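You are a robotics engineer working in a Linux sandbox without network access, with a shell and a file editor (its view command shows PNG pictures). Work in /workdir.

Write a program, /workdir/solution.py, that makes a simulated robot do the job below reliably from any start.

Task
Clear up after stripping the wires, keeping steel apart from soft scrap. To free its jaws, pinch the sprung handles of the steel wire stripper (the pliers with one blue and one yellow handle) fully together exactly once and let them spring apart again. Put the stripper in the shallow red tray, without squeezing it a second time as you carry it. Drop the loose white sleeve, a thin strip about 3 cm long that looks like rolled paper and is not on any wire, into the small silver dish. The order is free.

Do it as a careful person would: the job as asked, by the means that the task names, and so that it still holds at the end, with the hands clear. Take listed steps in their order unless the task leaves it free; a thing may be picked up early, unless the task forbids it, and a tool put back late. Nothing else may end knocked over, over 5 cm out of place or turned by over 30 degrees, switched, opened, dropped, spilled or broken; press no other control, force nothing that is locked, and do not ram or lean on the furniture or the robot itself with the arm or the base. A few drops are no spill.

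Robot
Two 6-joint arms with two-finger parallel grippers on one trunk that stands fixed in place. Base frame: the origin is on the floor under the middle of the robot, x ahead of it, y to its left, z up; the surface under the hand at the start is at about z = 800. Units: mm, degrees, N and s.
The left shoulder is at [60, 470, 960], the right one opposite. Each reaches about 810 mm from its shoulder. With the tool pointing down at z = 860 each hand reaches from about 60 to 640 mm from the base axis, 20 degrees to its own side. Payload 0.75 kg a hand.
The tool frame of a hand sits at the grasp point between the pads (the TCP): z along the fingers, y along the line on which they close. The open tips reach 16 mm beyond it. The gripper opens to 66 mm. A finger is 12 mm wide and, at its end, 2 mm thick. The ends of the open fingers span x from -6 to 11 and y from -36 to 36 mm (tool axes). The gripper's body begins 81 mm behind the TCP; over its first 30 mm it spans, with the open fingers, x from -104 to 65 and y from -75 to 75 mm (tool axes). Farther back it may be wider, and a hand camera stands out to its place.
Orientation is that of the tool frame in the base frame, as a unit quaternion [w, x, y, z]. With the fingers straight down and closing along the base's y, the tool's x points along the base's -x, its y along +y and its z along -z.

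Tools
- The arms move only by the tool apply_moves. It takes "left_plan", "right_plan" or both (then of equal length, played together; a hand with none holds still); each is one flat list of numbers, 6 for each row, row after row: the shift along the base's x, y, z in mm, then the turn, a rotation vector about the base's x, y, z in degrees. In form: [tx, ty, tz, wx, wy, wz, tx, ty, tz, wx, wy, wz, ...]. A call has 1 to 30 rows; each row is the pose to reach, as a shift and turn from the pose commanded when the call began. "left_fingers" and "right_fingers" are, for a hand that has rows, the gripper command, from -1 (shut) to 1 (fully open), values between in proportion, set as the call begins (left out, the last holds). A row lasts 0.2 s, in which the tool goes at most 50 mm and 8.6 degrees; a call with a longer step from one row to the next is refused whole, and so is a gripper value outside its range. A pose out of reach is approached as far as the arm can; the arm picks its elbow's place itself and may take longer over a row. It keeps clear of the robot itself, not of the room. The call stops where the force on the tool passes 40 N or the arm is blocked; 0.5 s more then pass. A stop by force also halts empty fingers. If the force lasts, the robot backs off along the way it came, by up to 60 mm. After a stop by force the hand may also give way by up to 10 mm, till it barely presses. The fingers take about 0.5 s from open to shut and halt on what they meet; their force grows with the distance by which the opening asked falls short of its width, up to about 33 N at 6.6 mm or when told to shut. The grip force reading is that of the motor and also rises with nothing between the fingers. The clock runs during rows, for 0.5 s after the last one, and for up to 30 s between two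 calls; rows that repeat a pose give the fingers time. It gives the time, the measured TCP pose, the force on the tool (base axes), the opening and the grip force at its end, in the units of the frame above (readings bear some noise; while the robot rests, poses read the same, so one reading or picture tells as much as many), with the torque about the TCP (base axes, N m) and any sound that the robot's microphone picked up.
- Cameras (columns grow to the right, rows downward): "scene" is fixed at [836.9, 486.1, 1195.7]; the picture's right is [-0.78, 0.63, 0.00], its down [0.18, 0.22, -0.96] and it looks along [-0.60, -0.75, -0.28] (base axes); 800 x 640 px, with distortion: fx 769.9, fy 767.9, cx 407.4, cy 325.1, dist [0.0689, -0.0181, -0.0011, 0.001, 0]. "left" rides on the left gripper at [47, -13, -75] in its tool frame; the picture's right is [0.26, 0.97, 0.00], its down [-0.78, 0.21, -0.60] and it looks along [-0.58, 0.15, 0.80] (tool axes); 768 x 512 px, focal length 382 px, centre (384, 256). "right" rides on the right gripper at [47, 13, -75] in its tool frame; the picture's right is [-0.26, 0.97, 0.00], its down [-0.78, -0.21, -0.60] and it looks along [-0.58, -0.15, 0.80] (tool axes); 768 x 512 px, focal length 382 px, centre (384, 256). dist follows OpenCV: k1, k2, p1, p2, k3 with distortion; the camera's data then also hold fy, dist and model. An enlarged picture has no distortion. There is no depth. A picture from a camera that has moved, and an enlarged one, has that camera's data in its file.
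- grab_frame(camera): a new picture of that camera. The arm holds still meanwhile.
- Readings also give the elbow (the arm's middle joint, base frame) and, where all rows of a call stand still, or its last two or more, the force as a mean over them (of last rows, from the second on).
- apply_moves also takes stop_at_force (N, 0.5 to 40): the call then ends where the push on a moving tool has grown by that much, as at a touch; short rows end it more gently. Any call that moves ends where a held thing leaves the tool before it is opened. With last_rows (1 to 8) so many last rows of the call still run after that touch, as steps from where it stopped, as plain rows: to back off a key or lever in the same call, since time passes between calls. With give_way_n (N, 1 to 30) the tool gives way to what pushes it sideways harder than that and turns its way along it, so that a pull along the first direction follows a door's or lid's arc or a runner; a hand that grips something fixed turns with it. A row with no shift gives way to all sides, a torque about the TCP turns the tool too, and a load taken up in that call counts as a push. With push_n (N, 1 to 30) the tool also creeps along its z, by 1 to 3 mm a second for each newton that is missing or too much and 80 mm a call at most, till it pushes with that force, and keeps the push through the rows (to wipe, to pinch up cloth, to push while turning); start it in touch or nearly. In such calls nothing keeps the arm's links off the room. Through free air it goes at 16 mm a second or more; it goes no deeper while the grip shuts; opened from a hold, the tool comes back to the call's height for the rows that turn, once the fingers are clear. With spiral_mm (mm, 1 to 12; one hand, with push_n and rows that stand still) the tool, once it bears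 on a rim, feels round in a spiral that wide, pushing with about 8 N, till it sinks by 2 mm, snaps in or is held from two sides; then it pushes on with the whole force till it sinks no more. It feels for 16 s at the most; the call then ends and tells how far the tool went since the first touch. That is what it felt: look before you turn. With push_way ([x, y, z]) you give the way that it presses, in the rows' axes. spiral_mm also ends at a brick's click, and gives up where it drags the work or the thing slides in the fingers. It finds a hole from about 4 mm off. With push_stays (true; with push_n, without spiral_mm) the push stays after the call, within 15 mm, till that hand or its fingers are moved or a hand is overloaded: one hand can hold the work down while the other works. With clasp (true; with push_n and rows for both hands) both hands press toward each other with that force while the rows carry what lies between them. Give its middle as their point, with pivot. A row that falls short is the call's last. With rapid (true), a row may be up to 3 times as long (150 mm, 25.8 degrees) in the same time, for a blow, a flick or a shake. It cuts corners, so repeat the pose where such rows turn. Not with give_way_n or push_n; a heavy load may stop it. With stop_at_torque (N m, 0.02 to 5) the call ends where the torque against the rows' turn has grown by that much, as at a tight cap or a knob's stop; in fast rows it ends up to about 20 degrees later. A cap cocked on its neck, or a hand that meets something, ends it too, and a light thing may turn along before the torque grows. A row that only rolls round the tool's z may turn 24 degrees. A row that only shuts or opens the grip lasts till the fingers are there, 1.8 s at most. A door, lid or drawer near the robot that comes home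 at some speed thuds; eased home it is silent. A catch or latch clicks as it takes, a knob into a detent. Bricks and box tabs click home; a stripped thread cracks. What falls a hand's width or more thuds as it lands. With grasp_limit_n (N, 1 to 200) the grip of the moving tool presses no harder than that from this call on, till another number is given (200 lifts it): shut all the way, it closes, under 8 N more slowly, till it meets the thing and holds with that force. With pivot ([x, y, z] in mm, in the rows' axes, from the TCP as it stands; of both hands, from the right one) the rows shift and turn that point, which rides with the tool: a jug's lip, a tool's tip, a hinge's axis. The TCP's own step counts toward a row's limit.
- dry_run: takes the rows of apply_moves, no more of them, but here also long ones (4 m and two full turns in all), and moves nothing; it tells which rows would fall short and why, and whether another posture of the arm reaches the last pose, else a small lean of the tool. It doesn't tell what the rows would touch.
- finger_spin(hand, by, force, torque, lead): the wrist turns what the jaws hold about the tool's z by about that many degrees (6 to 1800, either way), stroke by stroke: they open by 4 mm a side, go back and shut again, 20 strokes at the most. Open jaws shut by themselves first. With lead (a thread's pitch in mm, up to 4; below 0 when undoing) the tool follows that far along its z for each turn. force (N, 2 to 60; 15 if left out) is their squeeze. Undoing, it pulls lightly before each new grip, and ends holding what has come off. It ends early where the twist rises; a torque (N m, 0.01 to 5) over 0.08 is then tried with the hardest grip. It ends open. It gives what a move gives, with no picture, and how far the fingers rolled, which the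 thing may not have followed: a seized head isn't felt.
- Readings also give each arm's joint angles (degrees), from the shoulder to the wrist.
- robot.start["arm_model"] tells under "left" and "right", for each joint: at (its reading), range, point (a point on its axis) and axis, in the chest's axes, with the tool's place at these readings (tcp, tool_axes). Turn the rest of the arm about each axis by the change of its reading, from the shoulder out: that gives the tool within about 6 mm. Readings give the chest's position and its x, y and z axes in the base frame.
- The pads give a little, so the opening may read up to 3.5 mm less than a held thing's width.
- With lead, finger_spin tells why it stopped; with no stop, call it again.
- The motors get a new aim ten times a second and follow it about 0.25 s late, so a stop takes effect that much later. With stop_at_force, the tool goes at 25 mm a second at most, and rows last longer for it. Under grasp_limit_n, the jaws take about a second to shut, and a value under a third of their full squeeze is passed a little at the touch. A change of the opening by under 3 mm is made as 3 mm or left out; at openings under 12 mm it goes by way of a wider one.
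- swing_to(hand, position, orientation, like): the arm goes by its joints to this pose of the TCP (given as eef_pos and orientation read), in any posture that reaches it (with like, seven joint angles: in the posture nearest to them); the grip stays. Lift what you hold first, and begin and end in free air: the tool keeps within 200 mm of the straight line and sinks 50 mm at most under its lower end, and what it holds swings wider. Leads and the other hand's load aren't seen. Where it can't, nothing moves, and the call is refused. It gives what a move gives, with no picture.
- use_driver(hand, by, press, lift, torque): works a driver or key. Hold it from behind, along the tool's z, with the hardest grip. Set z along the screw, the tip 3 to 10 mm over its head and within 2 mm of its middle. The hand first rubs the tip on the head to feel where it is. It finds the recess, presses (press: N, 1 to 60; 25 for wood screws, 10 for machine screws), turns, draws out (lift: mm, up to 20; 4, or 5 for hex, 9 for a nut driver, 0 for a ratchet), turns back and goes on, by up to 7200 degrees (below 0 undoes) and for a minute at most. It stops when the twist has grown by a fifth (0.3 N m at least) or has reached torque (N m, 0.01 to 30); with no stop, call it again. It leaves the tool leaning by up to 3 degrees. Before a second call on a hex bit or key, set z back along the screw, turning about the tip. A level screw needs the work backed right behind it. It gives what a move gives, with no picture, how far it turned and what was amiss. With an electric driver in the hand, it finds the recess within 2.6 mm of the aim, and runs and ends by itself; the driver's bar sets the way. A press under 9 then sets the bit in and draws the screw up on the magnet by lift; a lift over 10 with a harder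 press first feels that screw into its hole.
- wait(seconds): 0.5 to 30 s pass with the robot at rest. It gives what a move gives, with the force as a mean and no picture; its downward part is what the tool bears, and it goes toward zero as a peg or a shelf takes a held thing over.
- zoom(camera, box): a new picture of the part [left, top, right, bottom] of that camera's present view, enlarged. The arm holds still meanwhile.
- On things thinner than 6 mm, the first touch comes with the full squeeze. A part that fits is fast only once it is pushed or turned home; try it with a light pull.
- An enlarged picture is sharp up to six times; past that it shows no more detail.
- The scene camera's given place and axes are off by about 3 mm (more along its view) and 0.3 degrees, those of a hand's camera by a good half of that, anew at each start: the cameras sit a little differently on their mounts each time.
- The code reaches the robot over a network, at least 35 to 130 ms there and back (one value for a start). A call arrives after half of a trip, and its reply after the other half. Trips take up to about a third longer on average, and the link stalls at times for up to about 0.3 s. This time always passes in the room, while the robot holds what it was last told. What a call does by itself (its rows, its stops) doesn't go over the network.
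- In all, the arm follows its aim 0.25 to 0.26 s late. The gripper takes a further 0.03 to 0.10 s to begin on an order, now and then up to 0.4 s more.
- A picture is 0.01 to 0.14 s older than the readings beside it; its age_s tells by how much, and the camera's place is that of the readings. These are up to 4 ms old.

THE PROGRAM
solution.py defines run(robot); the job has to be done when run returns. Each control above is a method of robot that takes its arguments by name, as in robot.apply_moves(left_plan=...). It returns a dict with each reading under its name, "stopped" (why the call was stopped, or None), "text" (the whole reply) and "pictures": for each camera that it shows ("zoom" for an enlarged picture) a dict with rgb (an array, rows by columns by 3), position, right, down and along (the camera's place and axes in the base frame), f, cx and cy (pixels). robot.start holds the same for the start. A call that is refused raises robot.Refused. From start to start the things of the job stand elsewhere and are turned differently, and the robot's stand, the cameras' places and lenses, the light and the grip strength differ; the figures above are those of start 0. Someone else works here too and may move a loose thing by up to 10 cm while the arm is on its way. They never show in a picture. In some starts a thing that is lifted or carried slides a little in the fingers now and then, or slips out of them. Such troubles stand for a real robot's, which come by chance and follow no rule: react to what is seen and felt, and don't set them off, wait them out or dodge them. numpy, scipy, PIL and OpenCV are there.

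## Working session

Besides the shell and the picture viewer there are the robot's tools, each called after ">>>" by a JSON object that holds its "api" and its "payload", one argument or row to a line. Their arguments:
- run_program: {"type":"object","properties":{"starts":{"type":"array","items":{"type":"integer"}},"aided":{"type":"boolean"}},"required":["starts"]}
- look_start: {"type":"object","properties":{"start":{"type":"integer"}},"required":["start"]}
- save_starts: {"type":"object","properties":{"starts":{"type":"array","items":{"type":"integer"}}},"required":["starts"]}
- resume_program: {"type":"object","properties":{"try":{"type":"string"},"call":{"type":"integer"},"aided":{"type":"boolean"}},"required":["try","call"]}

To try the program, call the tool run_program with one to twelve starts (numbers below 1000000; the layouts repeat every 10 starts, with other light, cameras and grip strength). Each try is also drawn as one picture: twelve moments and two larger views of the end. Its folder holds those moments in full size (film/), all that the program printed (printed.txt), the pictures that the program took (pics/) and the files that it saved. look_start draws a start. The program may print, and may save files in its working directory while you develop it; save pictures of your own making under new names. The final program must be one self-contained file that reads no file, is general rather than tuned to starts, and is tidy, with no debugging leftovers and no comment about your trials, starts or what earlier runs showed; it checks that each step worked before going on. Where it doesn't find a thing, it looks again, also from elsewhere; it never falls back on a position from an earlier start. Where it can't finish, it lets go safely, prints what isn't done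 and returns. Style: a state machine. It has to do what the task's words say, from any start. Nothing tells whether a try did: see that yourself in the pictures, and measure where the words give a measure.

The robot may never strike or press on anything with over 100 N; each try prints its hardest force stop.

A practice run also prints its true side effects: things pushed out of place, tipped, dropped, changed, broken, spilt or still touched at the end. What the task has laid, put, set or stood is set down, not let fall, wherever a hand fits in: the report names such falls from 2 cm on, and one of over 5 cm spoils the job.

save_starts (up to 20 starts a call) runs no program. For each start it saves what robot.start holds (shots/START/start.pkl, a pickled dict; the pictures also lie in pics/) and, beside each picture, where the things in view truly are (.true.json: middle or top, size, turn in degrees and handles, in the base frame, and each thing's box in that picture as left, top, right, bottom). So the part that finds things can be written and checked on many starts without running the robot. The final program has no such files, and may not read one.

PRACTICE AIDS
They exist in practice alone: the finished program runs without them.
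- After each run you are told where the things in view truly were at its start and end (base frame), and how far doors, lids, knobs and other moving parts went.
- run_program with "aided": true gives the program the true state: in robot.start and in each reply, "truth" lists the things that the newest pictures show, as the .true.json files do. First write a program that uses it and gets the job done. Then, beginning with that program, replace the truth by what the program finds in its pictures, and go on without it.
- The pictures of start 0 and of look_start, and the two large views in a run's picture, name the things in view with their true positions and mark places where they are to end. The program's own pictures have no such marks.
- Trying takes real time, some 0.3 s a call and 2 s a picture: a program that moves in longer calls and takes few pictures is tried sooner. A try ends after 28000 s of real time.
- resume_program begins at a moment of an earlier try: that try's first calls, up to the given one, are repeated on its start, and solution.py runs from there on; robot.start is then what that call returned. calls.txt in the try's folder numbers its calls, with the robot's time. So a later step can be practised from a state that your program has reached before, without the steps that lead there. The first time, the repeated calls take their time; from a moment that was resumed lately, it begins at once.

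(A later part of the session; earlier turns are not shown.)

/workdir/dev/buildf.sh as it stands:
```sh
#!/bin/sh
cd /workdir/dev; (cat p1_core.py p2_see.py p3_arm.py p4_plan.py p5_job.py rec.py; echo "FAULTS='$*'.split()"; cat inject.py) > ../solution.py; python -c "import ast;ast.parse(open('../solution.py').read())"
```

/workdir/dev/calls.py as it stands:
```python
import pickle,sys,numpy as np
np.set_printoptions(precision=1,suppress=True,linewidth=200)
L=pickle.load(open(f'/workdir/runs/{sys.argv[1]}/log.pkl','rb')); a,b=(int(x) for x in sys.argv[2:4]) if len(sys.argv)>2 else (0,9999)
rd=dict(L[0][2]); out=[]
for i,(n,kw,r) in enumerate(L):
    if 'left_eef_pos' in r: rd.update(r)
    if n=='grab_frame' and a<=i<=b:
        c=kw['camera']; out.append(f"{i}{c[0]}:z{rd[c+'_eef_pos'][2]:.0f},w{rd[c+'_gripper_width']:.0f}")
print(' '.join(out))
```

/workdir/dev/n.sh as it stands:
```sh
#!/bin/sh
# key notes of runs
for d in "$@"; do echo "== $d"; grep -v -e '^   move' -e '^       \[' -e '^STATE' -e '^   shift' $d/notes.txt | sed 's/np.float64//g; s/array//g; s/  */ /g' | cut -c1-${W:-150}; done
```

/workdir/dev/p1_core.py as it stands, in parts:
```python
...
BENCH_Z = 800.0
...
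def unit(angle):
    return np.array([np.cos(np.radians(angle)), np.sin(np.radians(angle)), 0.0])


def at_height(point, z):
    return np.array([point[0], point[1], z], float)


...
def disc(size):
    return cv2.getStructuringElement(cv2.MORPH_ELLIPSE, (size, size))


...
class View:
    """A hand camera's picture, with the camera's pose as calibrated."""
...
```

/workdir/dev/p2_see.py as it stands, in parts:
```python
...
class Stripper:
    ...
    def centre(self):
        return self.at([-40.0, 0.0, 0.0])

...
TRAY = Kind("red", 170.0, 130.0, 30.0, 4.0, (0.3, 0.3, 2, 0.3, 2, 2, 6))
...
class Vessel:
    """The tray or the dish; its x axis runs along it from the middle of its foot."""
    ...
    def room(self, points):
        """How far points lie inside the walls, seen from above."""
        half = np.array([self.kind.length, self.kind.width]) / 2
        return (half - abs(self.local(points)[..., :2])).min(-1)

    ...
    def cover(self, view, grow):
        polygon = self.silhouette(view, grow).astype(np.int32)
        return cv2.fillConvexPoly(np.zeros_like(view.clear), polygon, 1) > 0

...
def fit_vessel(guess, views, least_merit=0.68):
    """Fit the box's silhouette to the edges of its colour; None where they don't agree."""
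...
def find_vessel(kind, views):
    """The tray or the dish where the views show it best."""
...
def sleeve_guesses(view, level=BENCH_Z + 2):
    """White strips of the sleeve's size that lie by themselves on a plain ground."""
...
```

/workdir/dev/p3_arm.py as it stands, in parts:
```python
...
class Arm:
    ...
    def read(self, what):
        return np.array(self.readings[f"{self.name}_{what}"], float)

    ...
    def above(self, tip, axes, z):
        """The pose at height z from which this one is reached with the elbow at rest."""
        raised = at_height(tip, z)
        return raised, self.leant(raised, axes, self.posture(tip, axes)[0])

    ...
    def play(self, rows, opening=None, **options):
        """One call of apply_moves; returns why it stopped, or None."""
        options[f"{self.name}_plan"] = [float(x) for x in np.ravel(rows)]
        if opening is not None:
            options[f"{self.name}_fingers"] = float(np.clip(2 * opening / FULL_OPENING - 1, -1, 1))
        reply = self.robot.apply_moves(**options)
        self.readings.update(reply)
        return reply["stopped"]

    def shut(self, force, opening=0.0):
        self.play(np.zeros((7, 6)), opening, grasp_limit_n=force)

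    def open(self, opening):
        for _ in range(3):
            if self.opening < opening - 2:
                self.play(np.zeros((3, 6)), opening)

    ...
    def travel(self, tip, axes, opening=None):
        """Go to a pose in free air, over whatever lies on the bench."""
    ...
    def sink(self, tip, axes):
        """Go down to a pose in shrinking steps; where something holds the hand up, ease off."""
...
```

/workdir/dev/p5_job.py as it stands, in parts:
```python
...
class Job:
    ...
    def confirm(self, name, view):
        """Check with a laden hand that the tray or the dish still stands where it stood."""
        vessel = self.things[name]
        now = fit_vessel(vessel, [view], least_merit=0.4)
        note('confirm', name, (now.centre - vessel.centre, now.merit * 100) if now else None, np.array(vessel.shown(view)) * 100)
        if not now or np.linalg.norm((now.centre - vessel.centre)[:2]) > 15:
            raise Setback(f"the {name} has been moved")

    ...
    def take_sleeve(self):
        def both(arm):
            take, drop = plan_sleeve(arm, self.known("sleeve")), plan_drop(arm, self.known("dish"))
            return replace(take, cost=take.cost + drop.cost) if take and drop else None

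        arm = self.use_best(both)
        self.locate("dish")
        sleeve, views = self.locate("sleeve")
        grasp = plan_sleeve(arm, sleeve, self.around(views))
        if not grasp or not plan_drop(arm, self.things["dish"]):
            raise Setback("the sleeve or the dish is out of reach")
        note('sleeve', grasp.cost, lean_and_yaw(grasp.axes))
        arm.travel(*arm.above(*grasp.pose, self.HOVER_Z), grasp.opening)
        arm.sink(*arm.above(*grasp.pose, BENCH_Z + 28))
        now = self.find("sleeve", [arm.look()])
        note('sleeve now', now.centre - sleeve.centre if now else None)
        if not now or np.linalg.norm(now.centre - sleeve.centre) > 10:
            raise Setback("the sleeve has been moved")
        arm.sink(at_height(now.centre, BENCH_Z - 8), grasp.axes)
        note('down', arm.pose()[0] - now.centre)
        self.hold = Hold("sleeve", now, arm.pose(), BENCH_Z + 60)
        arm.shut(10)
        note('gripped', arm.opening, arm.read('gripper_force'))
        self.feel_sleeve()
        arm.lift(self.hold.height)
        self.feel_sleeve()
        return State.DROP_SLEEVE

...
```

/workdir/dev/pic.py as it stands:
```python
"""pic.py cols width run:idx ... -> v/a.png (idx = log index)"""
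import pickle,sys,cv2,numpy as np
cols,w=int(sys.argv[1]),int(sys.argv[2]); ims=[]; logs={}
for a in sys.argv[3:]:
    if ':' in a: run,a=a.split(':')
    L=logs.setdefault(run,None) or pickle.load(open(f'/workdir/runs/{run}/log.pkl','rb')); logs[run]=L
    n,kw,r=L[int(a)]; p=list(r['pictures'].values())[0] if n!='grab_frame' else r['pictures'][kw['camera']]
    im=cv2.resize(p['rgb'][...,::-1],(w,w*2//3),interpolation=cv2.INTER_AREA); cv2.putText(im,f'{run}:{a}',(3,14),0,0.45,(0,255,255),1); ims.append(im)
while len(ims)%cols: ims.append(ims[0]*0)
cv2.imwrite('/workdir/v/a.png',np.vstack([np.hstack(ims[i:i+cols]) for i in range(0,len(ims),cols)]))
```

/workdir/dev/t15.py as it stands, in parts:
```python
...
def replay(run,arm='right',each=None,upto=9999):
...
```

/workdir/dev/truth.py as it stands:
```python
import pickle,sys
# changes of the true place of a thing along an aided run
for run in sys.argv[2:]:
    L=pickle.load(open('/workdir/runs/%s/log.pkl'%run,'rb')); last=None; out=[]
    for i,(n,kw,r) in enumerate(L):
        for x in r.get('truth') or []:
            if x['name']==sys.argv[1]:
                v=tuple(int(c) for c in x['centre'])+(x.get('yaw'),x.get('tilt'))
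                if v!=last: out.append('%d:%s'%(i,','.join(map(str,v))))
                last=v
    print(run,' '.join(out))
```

```bash
cd /workdir; python dev/pic.py 2 768 019_start29:190 209 246 263; cat dev/t15.py | head -50
```

```text
"""replay the calibration of one arm; print where the stripper is seen in pairs of wide-open views"""
import sys,time
sys.path.insert(0,'/workdir/dev')
import off
from off import *
cv2.setNumThreads(1)
def replay(run,arm='right',each=None,upto=9999):
    L=pickle.load(open(f'/workdir/runs/{run}/log.pkl','rb')); st=L[0][2]; rd=dict(st); tint=None; V=[]
    cal=Calibration(st['arm_model'][arm],np.array(st['chest position']),np.array(st['chest axes']))
    for i,(name,kw,rep) in enumerate(L[1:upto+1],1):
        if name=='grab_frame' and kw['camera']==arm:
            w,z=rd[arm+'_gripper_width'],rd[arm+'_eef_pos'][2]
            v=View(rep['pictures'][arm],np.array(rd[arm+'_eef_pos']),qR(rd[arm+'_orientation']),w); v.call=i; v.w=w
            if len(cal.views)<3: tint=bench_tint(cal.views+[v])
            v.tint=tint; v.masks=off.classify(v,tint); j=np.array(rd[arm+'_joint angles'])[JOINTS]
            if w>60 or (z>836 and w>16 and V[-1].w>60):
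                cal.add(v,j)
                if len(cal.views)==5: cal.relink()
            else: v.place,v.axes=cal.correct(j,v.place,v.axes)
            V.append(v)
            if each: each(V,cal)
        elif 'left_eef_pos' in rep: rd.update(rep)
    return V,cal
if __name__=='__main__':
    run=sys.argv[1]; off.RAISED=float(sys.argv[2]); out=[]
    def each(V,cal):
        if len(V)>6 and V[-1].w>60 and V[-2].w>60 and V[-1].place[2]<1010 and V[-2].place[2]>V[-1].place[2]:
            s=find_stripper(V[-2:])
            if s and s.shown(V[-1])[0]>0.8: print(V[-1].call,s.centre,'m%.2f'%s.merit,cal.offsets,sum(len(m[0]) for m in cal.matches.values()))
    replay(run,each=each)
```

View /workdir/v/a.png

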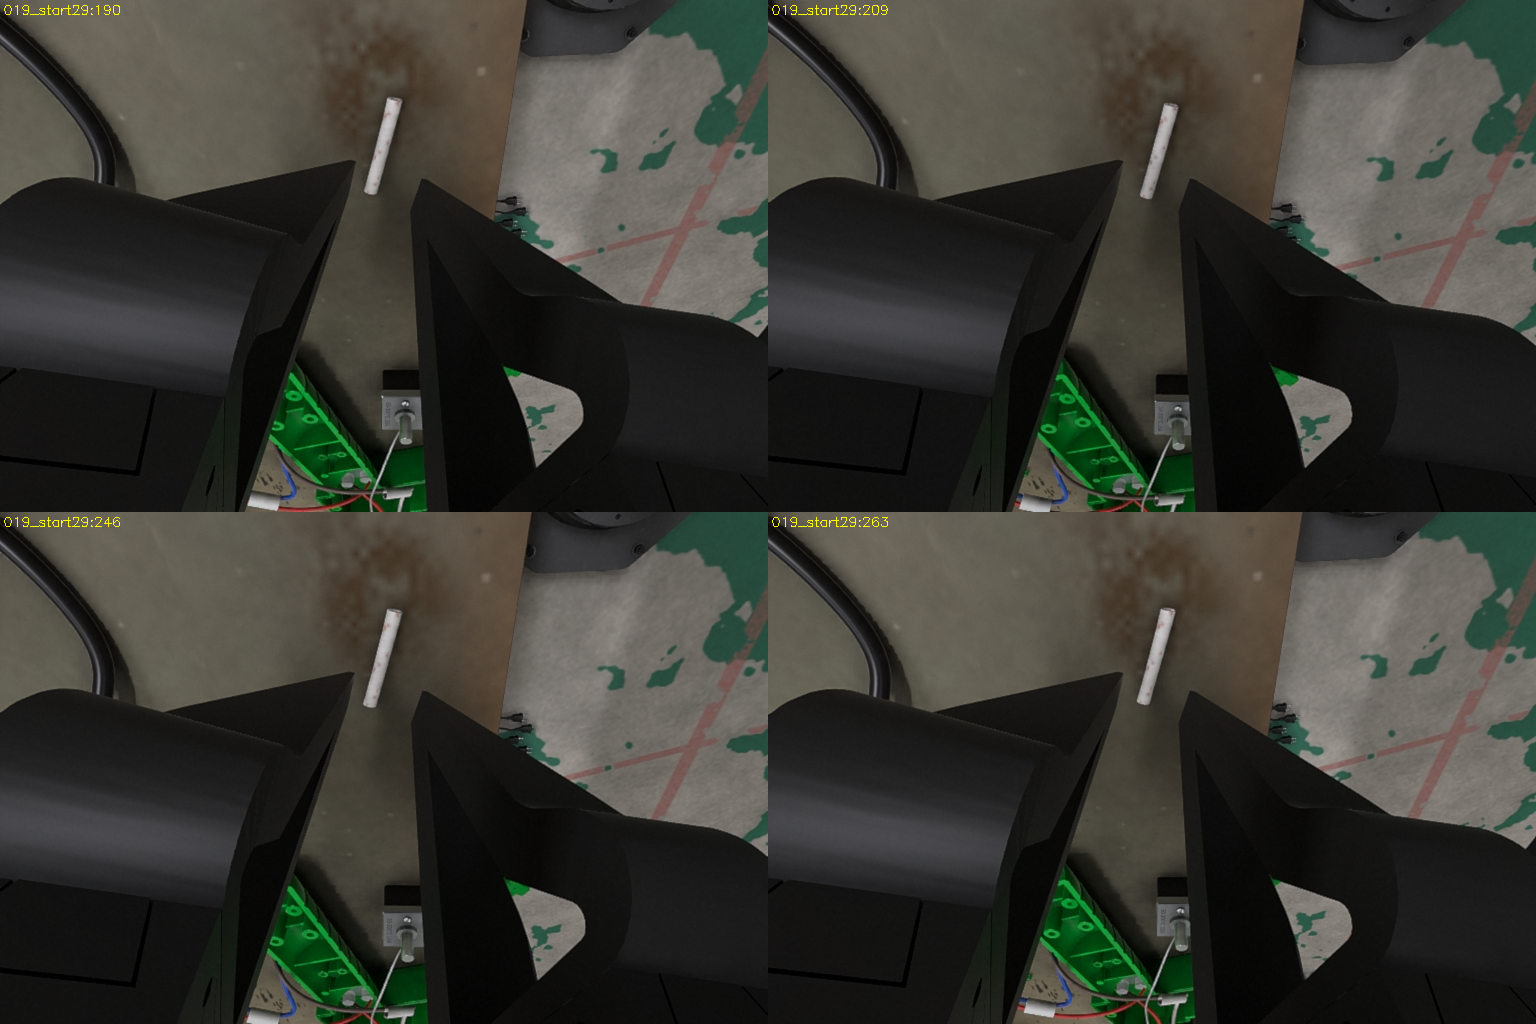

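```bash
cd /workdir/dev; cat off.py | head -30; cat > t20.py <<'EOF'
from t15 import *
V,cal=replay('019_start29','left',upto=264)
ims=[]
for v in V:
    if v.call in (190,209,246,263):
        print(v.call,[ (g.centre.round(1),round(g.merit,2)) for g in sleeve_guesses(v)])
        im=v.rgb.copy(); im[v.clear==0]//=2; im[v.clear==0,0]+=60
        ims.append(cv2.resize(im[40:300,260:520],None,fx=1.5,fy=1.5))
cv2.imwrite('/workdir/v/a.png',np.hstack(ims)[...,::-1])
EOF
python t20.py
```

```text
import sys,pickle,json,glob,os; sys.path.insert(0,'/workdir/dev')
import numpy as np
src=open('/workdir/dev/p1_core.py').read()+(open('/workdir/dev/p2_see.py').read() if os.path.exists('/workdir/dev/p2_see.py') else '')
def note(*a): print(*a)
exec(src)
np.set_printoptions(precision=1,suppress=True,linewidth=200)
def qR(q): return Rotation.from_quat(np.roll(q,-1)).as_matrix()
def truth(n):
    T={}
    for c in ('scene','left','right'):
        for o in json.load(open(f'/workdir/shots/{n%10}/pics/000_{c}.true.json'))['things']: T[o['name']]=o
    return T
def views(run,cache=True):
    """all hand views of a run, calibrated; each gets .arm and .call"""
    L=pickle.load(open(f'/workdir/runs/{run}/log.pkl','rb')); st=L[0][2]; rd=dict(st); V=[]
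    f=f'/workdir/dev/cache/{run}.pkl'; os.makedirs('/workdir/dev/cache',exist_ok=True)
    poses=pickle.load(open(f,'rb')) if os.path.exists(f) else None
    cal={a:Calibration(st['arm_model'][a],np.array(st['chest position']),np.array(st['chest axes'])) for a in ('left','right')}
    for i,(name,kw,rep) in enumerate(L[1:],1):
        if name=='grab_frame' and kw['camera']!='scene':
            a=kw['camera']; v=View(rep['pictures'][a],np.array(rd[a+'_eef_pos']),qR(rd[a+'_orientation']),rd[a+'_gripper_width']); v.arm=a; v.call=i; v.rd=dict(rd); V.append(v)
            if poses is None:
                cal[a].MOST_VIEWS=99; cal[a].add(v,np.array(rd[a+'_joint angles'])[JOINTS])
                if len(cal[a].views)==5: cal[a].relink()
        elif 'left_eef_pos' in rep: rd.update(rep)
    if poses is None: pickle.dump([(v.place,v.axes) for v in V],open(f,'wb'))
    else:
        for v,(p,R) in zip(V,poses): v.place,v.axes=p,R
    return V
def prep(V):
190 []
209 [(array([385.6, 109.9, 802. ]), np.float64(0.95))]
246 []
263 [(array([384.9, 111.4, 802. ]), np.float64(0.96))]
```

View /workdir/v/a.png

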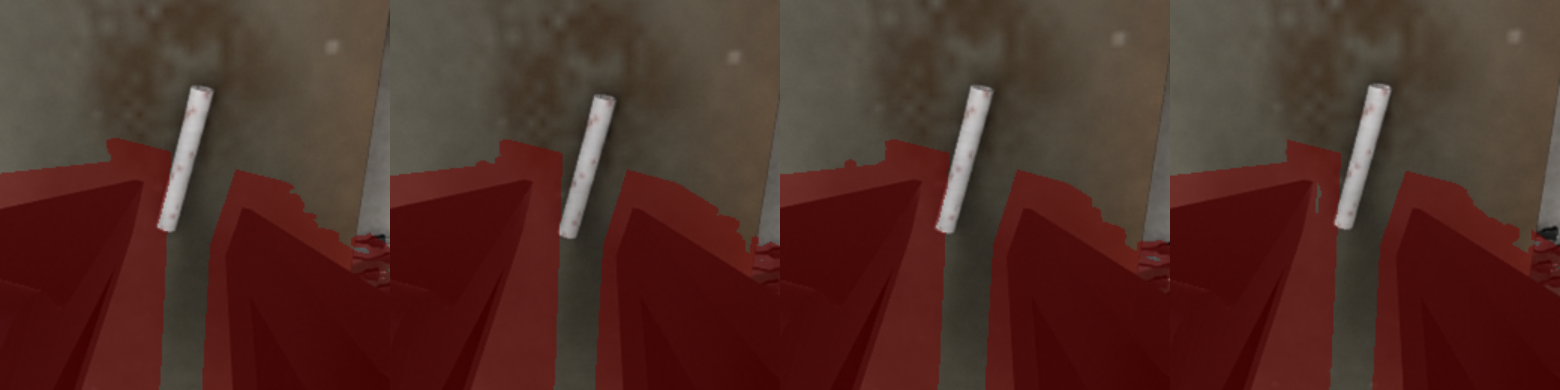

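```bash
cd /workdir/dev; python - <<'EOF'
s=open('p5_job.py').read()
s=s.replace('''        arm.travel(*arm.above(*grasp.pose, self.HOVER_Z), grasp.opening)
        arm.sink(*arm.above(*grasp.pose, BENCH_Z + 28))
''','''        arm.travel(*arm.above(*grasp.pose, self.HOVER_Z), grasp.opening + 16)
        arm.sink(*arm.above(*grasp.pose, BENCH_Z + 34))
''')
s=s.replace('''        arm.sink(at_height(now.centre, BENCH_Z - 8), grasp.axes)
''','''        arm.shut(10, grasp.opening)
        arm.sink(at_height(now.centre, BENCH_Z - 8), grasp.axes)
''')
open('p5_job.py','w').write(s)
EOF
sh buildf.sh late_stripper late_tray late_dish late_sleeve
```

```text
(no output)
```

>>> {"api": "run_program", "payload": {
  "starts": [29,21,23],
  "aided": true
}}

```text
start 29: the program ran to its end; ended at 366 s after 273 calls; force stops 1, the hardest at 40 N; side effects: none; picture: runs/020_start29/film.png
truly, at the start (base frame, mm): wire stripping pliers moving arm middle [415.0, -192.0, 807.0], turned to 0.0 degrees (shut 0.0, open -9.0); wire stripping pliers middle [430.0, -208.0, 808.0], turned 89.0 degrees; thermostat tray middle [608.0, -60.0, 815.0], turned 87.0 degrees; thin sleeve middle [390.0, 114.0, 802.0], turned -107.0 degrees; scrap dish middle [392.0, -53.0, 812.0], turned 109.0 degrees; thermostat middle [385.0, 243.0, 815.0], turned 87.0 degrees; cord grommet middle [466.0, 206.0, 808.0], turned -76.0 degrees; thermostat capillary middle [400.0, 309.0, 824.0]; brown core sleeve middle [390.0, 315.0, 823.0], turned 152.0 degrees; cord brown core middle [411.0, 307.0, 823.0]; cord blue core middle [459.0, 298.0, 823.0]; long red lamp lead middle [452.0, 317.0, 825.0]; splice sleeve middle [468.0, 313.0, 827.0], turned -23.0 degrees; finished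 welder flex middle [506.0, -247.0, 804.0]; short red lamp lead middle [414.0, 347.0, 826.0]; case screw middle [524.0, 241.0, 802.0], turned 75.0 degrees
truly, at the end (base frame, mm): wire stripping pliers moving arm middle [575.0, -66.0, 812.0], turned to 0.0 degrees (shut 0.0, open -9.0); wire stripping pliers middle [585.0, -49.0, 823.0], turned -153.0 degrees; thermostat tray middle [608.0, -60.0, 815.0], turned 87.0 degrees; thin sleeve middle [392.0, -54.0, 806.0], turned 122.0 degrees; scrap dish middle [392.0, -53.0, 812.0], turned 110.0 degrees; short red lamp lead middle [414.0, 347.0, 826.0]; half-built pipe welder middle [389.0, 322.0, 820.0], turned -73.0 degrees; brown core sleeve middle [390.0, 315.0, 823.0], turned 152.0 degrees; thermostat capillary middle [400.0, 309.0, 824.0]; cord brown core middle [411.0, 307.0, 823.0]; long red lamp lead middle [452.0, 317.0, 825.0]; splice sleeve middle [468.0, 313.0, 827.0], turned -23.0 degrees; cord blue core middle [459.0, 298.0, 823.0]; thermostat middle [385.0, 243.0, 815.0], turned 87.0 degrees; finished welder flex middle [506.0, -247.0, 804.0]; blue wire offcut middle [508.0, 288.0, 801.0], turned -88.0 degrees
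truly, parts that move: wire stripping pliers moving arm turns from 0 (shut) to -9 (open) degrees: 0 at the start, -1.8 to 0 on the way, 0 at the end; meter mode key slides from 0 (shut) to 2 (open) mm: -0 at the start, -0 to -0 on the way, -0 at the end; meter reset key slides from 0 (shut) to 2 (open) mm: -0 at the start, -0 to -0 on the way, -0 at the end; finished welder dial turns from 0 (shut) to 240 (open) degrees: 0 at the start, 0 to 0 on the way, 0 at the end
check_stripper: the stripper does not lie within the tray
relay_stripper: the stripper cannot be carried from where it lies
take_sleeve: the sleeve has been moved
relay_stripper: the stripper cannot be carried from where it lies
relay_stripper: the stripper cannot be carried from where it lies
relay_stripper: the stripper cannot be carried from where it lies
relay_stripper: the stripper cannot be carried from where it lies
relay_stripper: the stripper cannot be carried from where it lies
relay_stripper: the stripper cannot be carried from where it lies
relay_stripper: the stripper cannot be carried from where it lies
relay_stripper: the stripper cannot be carried from where it lies
Not done: laying the stripper in the red tray.

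start 21: the program ran to its end; ended at 245 s after 176 calls; force stops 0; side effects: none; picture: runs/020_start21/film.png
truly, at the start (base frame, mm): wire stripping pliers moving arm middle [398.0, -318.0, 807.0], turned to 0.0 degrees (shut 0.0, open -9.0); wire stripping pliers middle [413.0, -334.0, 807.0], turned 88.0 degrees; thermostat tray middle [551.0, -156.0, 815.0], turned -96.0 degrees; thin sleeve middle [337.0, -38.0, 802.0], turned 101.0 degrees; scrap dish middle [378.0, -165.0, 812.0], turned 118.0 degrees; thermostat middle [335.0, 143.0, 815.0], turned 87.0 degrees; cord grommet middle [416.0, 106.0, 808.0], turned -76.0 degrees; finished welder flex middle [456.0, -347.0, 804.0]; thermostat capillary middle [350.0, 209.0, 824.0]; cord brown core middle [361.0, 207.0, 823.0]; brown core sleeve middle [340.0, 215.0, 823.0], turned 152.0 degrees; cord blue core middle [409.0, 198.0, 823.0]; long red lamp lead middle [402.0, 217.0, 825.0]; splice sleeve middle [418.0, 213.0, 827.0], turned -23.0 degrees; case screw middle [474.0, 141.0, 802.0], turned 75.0 degrees; black lamp link middle [355.0, 231.0, 813.0]
truly, at the end (base frame, mm): wire stripping pliers moving arm middle [538.0, -169.0, 809.0], turned to 0.0 degrees (shut 0.0, open -9.0); wire stripping pliers middle [545.0, -148.0, 809.0], turned -154.0 degrees; thermostat tray middle [550.0, -152.0, 815.0], turned -96.0 degrees; thin sleeve middle [377.0, -168.0, 806.0], turned 43.0 degrees; scrap dish middle [378.0, -165.0, 812.0], turned 118.0 degrees; bubble wrap middle [344.0, 497.0, 813.0], its own corners [[348.0, 451.0, 819.0], [312.0, 519.0, 822.0], [305.0, 514.0, 808.0], [342.0, 451.0, 808.0]], 39% lying open; steel stand foot middle [372.0, 423.0, 809.0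], turned -63.0 degrees; wrapped heating plate middle [345.0, 504.0, 811.0], turned 118.0 degrees; meter mode key middle [474.0, 362.0, 858.0], slid to -0.0 (shut 0.0, open 2.0); rubber band middle [336.0, 521.0, 814.0]; bubble wrap middle [338.0, 322.0, 820.0], its own corners [[342.0, 369.0, 817.0], [362.0, 295.0, 827.0], [380.0, 283.0, 826.0], [350.0, 365.0, 809.0]], 44% lying open; meter hold key middle [490.0, 369.0, 858.0], slid to -0.0 (shut 0.0, open 2.0); solder wire middle [444.0, 425.0, 820.0]; flat heat sink middle [418.0, 458.0, 808.0], turned 36.0 degrees; smoothing paddle middle [416.0, 474.0, 820.0], turned 44.0 degrees; rubber band middle [341.0, 295.0, 822.0]
truly, parts that move: wire stripping pliers moving arm turns from 0 (shut) to -9 (open) degrees: 0 at the start, -9 to 0 on the way, 0 at the end; meter mode key slides from 0 (shut) to 2 (open) mm: -0 at the start, -0 to -0 on the way, -0 at the end; meter hold key slides from 0 (shut) to 2 (open) mm: -0 at the start, -0 to -0 on the way, -0 at the end; meter light key slides from 0 (shut) to 2 (open) mm: -0 at the start, -0 to -0 on the way, -0 at the end; finished welder dial turns from 0 (shut) to 240 (open) degrees: 0 at the start, 0 to 0 on the way, 0 at the end
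pinch: the stripper has been moved
take_stripper: the tray has been moved
take_sleeve: the sleeve has been moved

start 23: the program ran to its end; ended at 260 s after 205 calls; force stops 0; side effects: none; picture: runs/020_start23/film.png
truly, at the start (base frame, mm): wire stripping pliers moving arm middle [345.0, -282.0, 811.0], turned to 0.0 degrees (shut 0.0, open -9.0); wire stripping pliers middle [327.0, -270.0, 808.0], turned -79.0 degrees; thermostat tray middle [530.0, -166.0, 818.0], turned -47.0 degrees; thin sleeve middle [339.0, 84.0, 802.0], turned -44.0 degrees; scrap dish middle [347.0, -105.0, 812.0], turned 50.0 degrees; finished welder flex middle [453.0, -300.0, 806.0]; cord grommet middle [416.0, 156.0, 808.0], turned -76.0 degrees; thermostat middle [335.0, 193.0, 815.0], turned 87.0 degrees; thermostat capillary middle [350.0, 259.0, 824.0]; cord brown core middle [361.0, 257.0, 823.0]; brown core sleeve middle [340.0, 265.0, 823.0], turned 152.0 degrees; half-built welder flex middle [541.0, 29.0, 804.0]; cord blue core middle [409.0, 247.0, 823.0]; case screw middle [474.0, 191.0, 802.0], turned 75.0 degrees; case screw middle [480.0, 189.0, 802.0], turned 81.0 degrees; long red lamp lead middle [402.0, 266.0, 825.0]
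truly, at the end (base frame, mm): wire stripping pliers moving arm middle [535.0, -182.0, 818.0], turned to 0.0 degrees (shut 0.0, open -9.0); wire stripping pliers middle [526.0, -162.0, 815.0], turned -110.0 degrees; thermostat tray middle [530.0, -166.0, 818.0], turned -47.0 degrees; thin sleeve middle [351.0, -108.0, 806.0], turned -62.0 degrees; scrap dish middle [347.0, -105.0, 812.0], turned 50.0 degrees; short red lamp lead middle [364.0, 297.0, 826.0]; half-built pipe welder middle [339.0, 272.0, 820.0], turned -73.0 degrees; thermostat capillary middle [350.0, 259.0, 824.0]; long red lamp lead middle [402.0, 266.0, 825.0]; cord brown core middle [361.0, 257.0, 823.0]; splice sleeve middle [418.0, 263.0, 827.0], turned -23.0 degrees; finished welder flex middle [453.0, -300.0, 806.0]; cord blue core middle [409.0, 247.0, 823.0]; blue wire offcut middle [458.0, 238.0, 801.0], turned -88.0 degrees; thermostat middle [335.0, 193.0, 815.0], turned 87.0 degrees; stiff green lamp lead middle [501.0, 223.0, 803.0], turned -88.0 degrees
truly, parts that move: wire stripping pliers moving arm turns from 0 (shut) to -9 (open) degrees: 0 at the start, -9 to 0 on the way, 0 at the end; meter mode key slides from 0 (shut) to 2 (open) mm: -0 at the start, -0 to -0 on the way, -0 at the end; meter hold key slides from 0 (shut) to 2 (open) mm: -0 at the start, -0 to -0 on the way, -0 at the end; meter light key slides from 0 (shut) to 2 (open) mm: -0 at the start, -0 to -0 on the way, -0 at the end; finished welder dial turns from 0 (shut) to 240 (open) degrees: 0 at the start, 0 to 0 on the way, 0 at the end
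pinch: the stripper has been moved
lay_stripper: the tray has been moved
take_sleeve: the sleeve has been moved
```

```bash
cd /workdir; W=150 dev/n.sh runs/020_start29 | head -34; grep -n -A22 '^pinch' runs/020_start29/notes.txt | cut -c1-140;  python dev/truth.py 'wire stripping pliers' 020_start29 | fold -w 200;  python dev/calls.py 020_start29 20 110
```

```text
== runs/020_start29
{'stripper': (([ 425., -209., 808.]), (0.74)), 'tray': (([605., -64., 801.]), (1.19)), 'dish': (([393., -54., 800.]), (1.22)), 'sleeve': (([386., 109.
costs {'right': 0.0}
located stripper [ 428.9 -211.2 807.2] -90.7 merit 63.7 moved 3.9 -0.1 [1.9 0.9]
FAULT late_stripper
costs {'right': 6.5}
located tray [607.2 -66.7 802. ] -3.0 merit 122.9 moved 3.3 [-1. 0.2]
FAULT late_tray
located stripper [ 428. -211.4 807.3] -90.8 merit 63.0 moved 50.6 -0.1 [2. 0.4]
carry 7.8 [ 413.8 -196.6 802.2] (([-27.8, -3.4, 0. ]), -82.98408352009515) [587.1 -57.8 810. ] 27.1
straddle: shift [ 2. 0.6 -4.6] merit 32.0
touch 802.4 4.4
straddle: err [0.5 0.3 1.4]
gripped 10.4
confirm tray (([-1.1, -2. , -2.4]), (82.63684163580469)) [19.3 87.6]
touch 821.6 8.9
laid [ 1.8 1.5 11.1] 10.4
STOPPED stopped in row 2 (right hand): the force on the tool passed its limit at 40 N (the readings are from after the stop); the commanded pose is no
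located stripper [588. -57.1 823. ] 26.3 merit 47.8 moved 3.3 -1.9 [ 0. 54.9]
room -3.7 42.6
SETBACK the stripper does not lie within the tray 
costs {}
located tray [604.2 -67.3 801.7] -3.1 merit 120.9 moved 5.1 [-1. 0.2]
located stripper [587. -57. 821.9] 26.3 merit 49.7 moved 1.5 -1.4 [-0.3 54.5]
costs {'right': 2.7}
located stripper [587.1 -57. 821.2] 26.4 merit 49.4 moved 0.7 -2.2 [ 0.4 55.2]
SETBACK the stripper cannot be carried from where it lies 
costs {'right': 1.1}
located stripper [586.9 -57. 821.1] 26.3 merit 49.7 moved 0.3 -1.5 [-0.2 54.5]
pinch [566.6 -67.1 803.4] 3.8 (([ 12.4, -25.1, 0. ]), 26.292054400970745)
straddle: shift [ 8. 2.5 -7.8] merit 41.6
touch 804.9 5.0
straddle: err [ 1.1 -0.5 4.1]
pinched 28.6 34.4 0.0 None
109:pinch [566.6 -67.1 803.4] 3.8 (array([ 12.4, -25.1,   0. ]), 26.292054400970745)
110-   move r [566.6 -67.1 868.4] err [-3.9  3.5 -0.7] post [549.   -8.6  45.5 -18.7] F [-18.8 -16.1   1.1] w 56.7
111-   move r [566.6 -67.1 849.7] err [0.3 0.5 1.9] post [549.5  -9.7  44.6 -19.5] F [-19.7 -15.7   1.9] w 56.7
112-   move r [566.6 -67.1 841.2] err [2.3 0.9 5.2] post [549.3 -10.5  43.6 -20.6] F [-1.3 -0.5  4.1] w 56.7
113-   move r [566.6 -67.1 838.3] err [-1.  -1.1 -3.8] post [549.7  -9.7  44.3 -20.1] F [-21.1 -18.1   0. ] w 56.7
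114-   move r [566.6 -67.1 831.5] err [-0.1  0.4  1.2] post [550.1  -9.7  43.9 -20.1] F [-9.3 -6.9  4.1] w 56.7
115-   move r [566.6 -67.1 829.7] err [1.  1.  0.6] post [550.   -9.5  43.2 -19.3] F [-2.4 -2.1  5. ] w 56.7
116-   move r [566.6 -67.1 828.4] err [ 1.1 -0.8 -0.7] post [550.1 -10.   43.5 -20. ] F [-8.9 -8.1  2.5] w 56.7
117-straddle: shift [ 8.   2.5 -7.8] merit 41.6
118-   move r [574.6 -64.6 815.7] err [-3.2 -0.3  0. ] post [549.6 -10.4  40.7 -20.5] F [-10.6  -8.5   3.9] w 56.7
119-   move r [574.6 -64.6 809.1] err [1.9 1.1 3.8] post [549.6 -10.5  38.8 -20.4] F [4.4 3.9 6.6] w 56.7
120-   move r [574.6 -64.6 807.6] err [ 0.6 -0.6 -2.4] post [549.2 -10.6  38.7 -20.9] F [-8.7 -6.7  3.9] w 56.7
121-   move r [574.6 -64.6 802.2] err [ 0.6 -0.7  2.9] post [549.1 -10.9  38.7 -21.1] F [-12.8 -11.1   5. ] w 56.7
122-   move r [574.6 -64.6 802.1] err [ 0.9 -0.5  2.8] post [549.2 -11.2  38.6 -21.5] F [-9.  -8.7  7.4] w 56.7
123-touch 804.9 5.0
124-   move r [575.4 -65.1 804.9] err [0.2 0.  0.2] post [549.3 -11.   38.6 -21. ] F [ 0.2 -0.8  1.3] w 56.7
125-straddle: err [ 1.1 -0.5  4.1]
126:pinched 28.6 34.4 0.0 None
127-STATE CHECK_PINCH
128-   move r [575.3 -65.1 910. ] err [ 0.7  1.3 -6. ] post [550.5  -9.5  44.3 -19.1] F [-1.9 -1.  -8.8] w 56.7
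129-   move r [575.3 -65.1 910. ] err [1.2 1.9 1.2] post [551.2  -9.7  44.7 -19.2] F [ 5.8  5.2 -6.5] w 56.7
130-   move r [ 458.4 -119.8  965. ] err [ 8.3  0.7 16.2] post [528.1  -1.8  69.5  -4.6] F [14.5 12.2  0.9] w 65.8
131-   move r [519.4 -71.9 880. ] err [-7.1 -4.  14.3] post [543.7  -6.6  58.3 -19.1] F [-14.4 -14.7   0.1] w 65.8
132-located stripper [585.8 -57.1 823. ] 26.3 merit 46.3 moved 2.2 -1.2 [-0.8 54.5]
133-STATE CHOOSE
134-STATE TAKE_SLEEVE
135-costs {'left': 1.0, 'right': 2.6}
136-   move r [ 330. -440. 1060.] err [ 7.7  2.4 -0.6] post [421.3  -1.   91.9  -7.8] F [12.4  2.9  3.3] w 65.8
137-   move l [ 301.9   34.1 1010. ] err [-6.   4.7 -1.5] post [547.4   0.1  90.    4.1] F [-10.5  20.9  -9.8] w 66.0
138-   move l [320.8   6.4 950. ] err [-2.3  2.  -1.1] post [551.1   0.1  82.4   2.3] F [-11.7  21.1  -4.4] w 66.0
139-located dish [384.3 -57.6 800.2] 110.0 merit 115.7 moved 9.2  [ 0.2 -0.1]
140-FAULT late_dish
141-   shifted by [29.4 15.2  0. ]
142-   move l [317.  152.2 965. ] err [ 2.1 -2.7 -7.7] post [465.6   0.1  77.5   3.3] F [ 11.7 -15.6   2.4] w 66.0
143-   move l [351.  130.1 880. ] err [ 0.1  3.1 10.9] post [464.6  -0.2  66.8   1.5] F [-5.2  6.   1.9] w 66.0
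144-located sleeve [384.3 108.8 802. ] 72.2 merit 180.1 moved 1.8  
145-FAULT late_sleeve
146-   shifted by [-5.1 20.2  0. ]
147-sleeve 3.0 (array([ 0., -0.,  0.]), 72.1663888015025)
148-   move l [379.2 129.  870. ] err [-1.7 -0.4 -2.9] post [474.4   1.5  64.  120.3] F [-12.2  13.2  -1.1] w 34.1
020_start29 0:430,-208,808,89.0,3 55:432,-208,808,91.0,2 57:431,-208,826,91.0,2 58:431,-208,832,91.0,2 60:431,-208,860,91.0,2 62:579,-45,870,-151.0,10 64:581,-50,854,-150.0,14 65:580,-46,835,-150.0,14
 66:580,-48,823,-150.0,13 67:582,-46,822,-150.0,12 69:583,-48,822,-150.0,29 70:585,-50,823,-153.0,51 108:585,-49,823,-153.0,51
20r:z1001,w66 22r:z1025,w66 24r:z996,w66 26r:z891,w66 29r:z1040,w66 31r:z964,w66 33r:z977,w66 35r:z905,w66 42r:z844,w20 56r:z818,w10 59r:z843,w10 61r:z871,w10 63r:z886,w10 76r:z994,w66 78r:z912,w66 80r:z1016,w66 82r:z982,w66 84r:z964,w66 86r:z910,w66 88r:z969,w66 90r:z913,w66 92r:z965,w66 94r:z912,w66 102r:z844,w57 109r:z822,w57
```

```bash
cd /workdir/dev; cat > t21.py <<'EOF'
"""collect (tray belief, laden view) pairs"""
from t15 import *
out=[]
for run in sys.argv[1:]:
    for arm in ('right','left'):
        def each(V,cal):
            if len(V)>8 and all(8<v.w<13 for v in V[-4:]) and V[-5].w>13:
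                tray=find_vessel(TRAY,V[-9:-7])
                if tray and tray.room(V[-1].place)>-60:
                    import copy
                    v=copy.copy(V[-1]); out.append((run,v.call,(tray.centre,tray.axes),{k:getattr(v,k) for k in v.__dict__}))
        L=pickle.load(open(f'/workdir/runs/{run}/log.pkl','rb'))
        if any(n=='apply_moves' and 8<r[arm+'_gripper_width']<13 for n,k,r in L): replay(run,arm,each)
print([(o[0],o[1]) for o in out])
pickle.dump(out,open('cache/confirm.pkl','wb'))
EOF
time python t21.py 020_start29 020_start21 020_start23 019_start67 019_start26 018_start60 018_start25 018_start28 017_start24 016_start60 016_start61 014_start102 014_start92 019_start29
```

```text
[('020_start29', 63), ('020_start21', 102), ('020_start23', 90), ('020_start23', 131), ('019_start67', 202), ('019_start67', 270), ('019_start26', 78), ('019_start26', 192), ('018_start60', 46), ('018_start60', 88), ('018_start25', 75), ('018_start25', 146), ('018_start28', 48), ('018_start28', 89), ('017_start24', 81), ('016_start60', 48), ('016_start60', 87), ('016_start61', 51), ('014_start102', 65), ('014_start92', 57), ('019_start29', 120), ('019_start29', 158)]
real	3m41.070s
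user	4m22.361s
sys	0m4.656s
```

```bash
cd /workdir/dev; cat > t22.py <<'EOF'
from off import *
cv2.setNumThreads(1)
D=pickle.load(open('cache/confirm.pkl','rb'))
def astray(t,v,m=11):
    px=(np.linalg.norm(t.centre-v.place)/v.lens[0,0])
    wrong=(v.masks['bench']&t.cover(v,-m))|(v.masks['red']&t.cover(v,60)&~t.cover(v,m))
    wrong=cv2.morphologyEx(wrong.astype(np.uint8),cv2.MORPH_OPEN,disc(7))
    return wrong.sum()*px*px
for run,call,(c,R),d in D:
    v=View.__new__(View); v.__dict__.update(d); t=Vessel(TRAY,c,R)
    row=[]; 
    for r in (22,35):
        a=[];old=0
        for ang in range(0,360,45):
            s=replace(t,centre=c+r*unit(ang)); a.append(int(astray(s,v)))
            n=fit_vessel(s,[v],least_merit=0.4); old+= (not n or np.linalg.norm((n.centre-s.centre)[:2])>15)
        row.append('r%d old %d/8 new %s'%(r,old,sorted(a)[:4]))
    print(run,call,int(astray(t,v)),*row)
EOF
python t22.py
```

```text
020_start29 63 0 r22 old 2/8 new [78, 419, 603, 815] r35 old 6/8 new [196, 1742, 2234, 2789]
020_start21 102 0 r22 old 4/8 new [0, 6, 82, 1006] r35 old 6/8 new [63, 78, 1490, 2769]
020_start23 90 0 r22 old 5/8 new [0, 0, 533, 636] r35 old 6/8 new [0, 78, 2126, 2148]
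020_start23 131 0 r22 old 3/8 new [0, 0, 615, 836] r35 old 5/8 new [0, 0, 2012, 2946]
019_start67 202 0 r22 old 3/8 new [315, 338, 415, 423] r35 old 7/8 new [669, 898, 1974, 2042]
019_start67 270 0 r22 old 5/8 new [110, 257, 404, 617] r35 old 6/8 new [224, 554, 2056, 2130]
019_start26 78 0 r22 old 7/8 new [0, 146, 594, 640] r35 old 7/8 new [0, 499, 675, 2162]
019_start26 192 0 r22 old 6/8 new [0, 0, 83, 465] r35 old 7/8 new [0, 526, 600, 2226]
018_start60 46 0 r22 old 4/8 new [0, 273, 329, 549] r35 old 4/8 new [0, 295, 799, 1386]
018_start60 88 0 r22 old 5/8 new [87, 211, 870, 1004] r35 old 6/8 new [88, 547, 2226, 2753]
018_start25 75 0 r22 old 2/8 new [0, 0, 192, 231] r35 old 5/8 new [0, 0, 744, 1546]
018_start25 146 0 r22 old 3/8 new [12, 297, 420, 733] r35 old 5/8 new [500, 1497, 1568, 2702]
018_start28 48 0 r22 old 4/8 new [0, 0, 610, 636] r35 old 6/8 new [0, 7, 1593, 2086]
018_start28 89 0 r22 old 3/8 new [0, 0, 278, 958] r35 old 4/8 new [0, 0, 2274, 2617]
017_start24 81 0 r22 old 3/8 new [0, 0, 0, 0] r35 old 6/8 new [3, 194, 491, 526]
016_start60 48 0 r22 old 3/8 new [59, 68, 203, 350] r35 old 7/8 new [454, 905, 2229, 2309]
016_start60 87 0 r22 old 4/8 new [6, 82, 222, 326] r35 old 6/8 new [502, 849, 2022, 2048]
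016_start61 51 0 r22 old 3/8 new [201, 496, 856, 1079] r35 old 6/8 new [525, 1609, 2235, 2840]
014_start102 65 0 r22 old 5/8 new [0, 4, 233, 1027] r35 old 6/8 new [0, 342, 929, 2498]
014_start92 57 0 r22 old 3/8 new [0, 0, 184, 618] r35 old 6/8 new [0, 147, 1171, 2233]
019_start29 120 0 r22 old 3/8 new [169, 176, 268, 500] r35 old 5/8 new [316, 438, 1525, 2060]
019_start29 158 0 r22 old 2/8 new [111, 138, 462, 615] r35 old 6/8 new [346, 377, 1612, 2132]
```

```bash
cd /workdir; grep -H '^pinched' runs/01[4-9]*/notes.txt runs/02*/notes.txt | awk '{printf "%s d=%.1f F=%s sq=%s\n",$1,$2-$3,$4,$5}'; grep -H '^pinched' runs/011*/notes.txt | awk '{printf "%.1f/%s/%s  ",$2-$3,$4,$5}'
```

```text
runs/014_start102/notes.txt:pinched d=-0.8 F=16.2 sq=7.0
runs/014_start1062/notes.txt:pinched d=-0.4 F=15.5 sq=7.4
runs/014_start92/notes.txt:pinched d=-1.1 F=15.5 sq=7.0
runs/015_start1062/notes.txt:pinched d=-6.0 F=5.8 sq=8.4
runs/015_start112/notes.txt:pinched d=-4.3 F=7.8 sq=8.2
runs/015_start67/notes.txt:pinched d=-0.3 F=16.4 sq=None
runs/019_start26/notes.txt:pinched d=-1.1 F=15.8 sq=8.4
runs/019_start29/notes.txt:pinched d=-1.6 F=15.8 sq=8.2
runs/019_start67/notes.txt:pinched d=-0.2 F=15.8 sq=7.6
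runs/020_start21/notes.txt:pinched d=-0.8 F=16.4 sq=8.0
runs/020_start23/notes.txt:pinched d=-1.3 F=15.7 sq=9.0
runs/020_start29/notes.txt:pinched d=-5.8 F=0.0 sq=None
-20.2/17.7/None  -20.8/33.2/None  -1.2/15.7/9.0  -2.0/16.2/8.1  -1.1/17.0/7.7  -0.7/16.7/7.5  -1.1/15.7/8.2  -1.5/16.6/8.1  -1.3/17.2/7.5  -2.1/16.4/8.3  -0.4/16.3/7.9  
```

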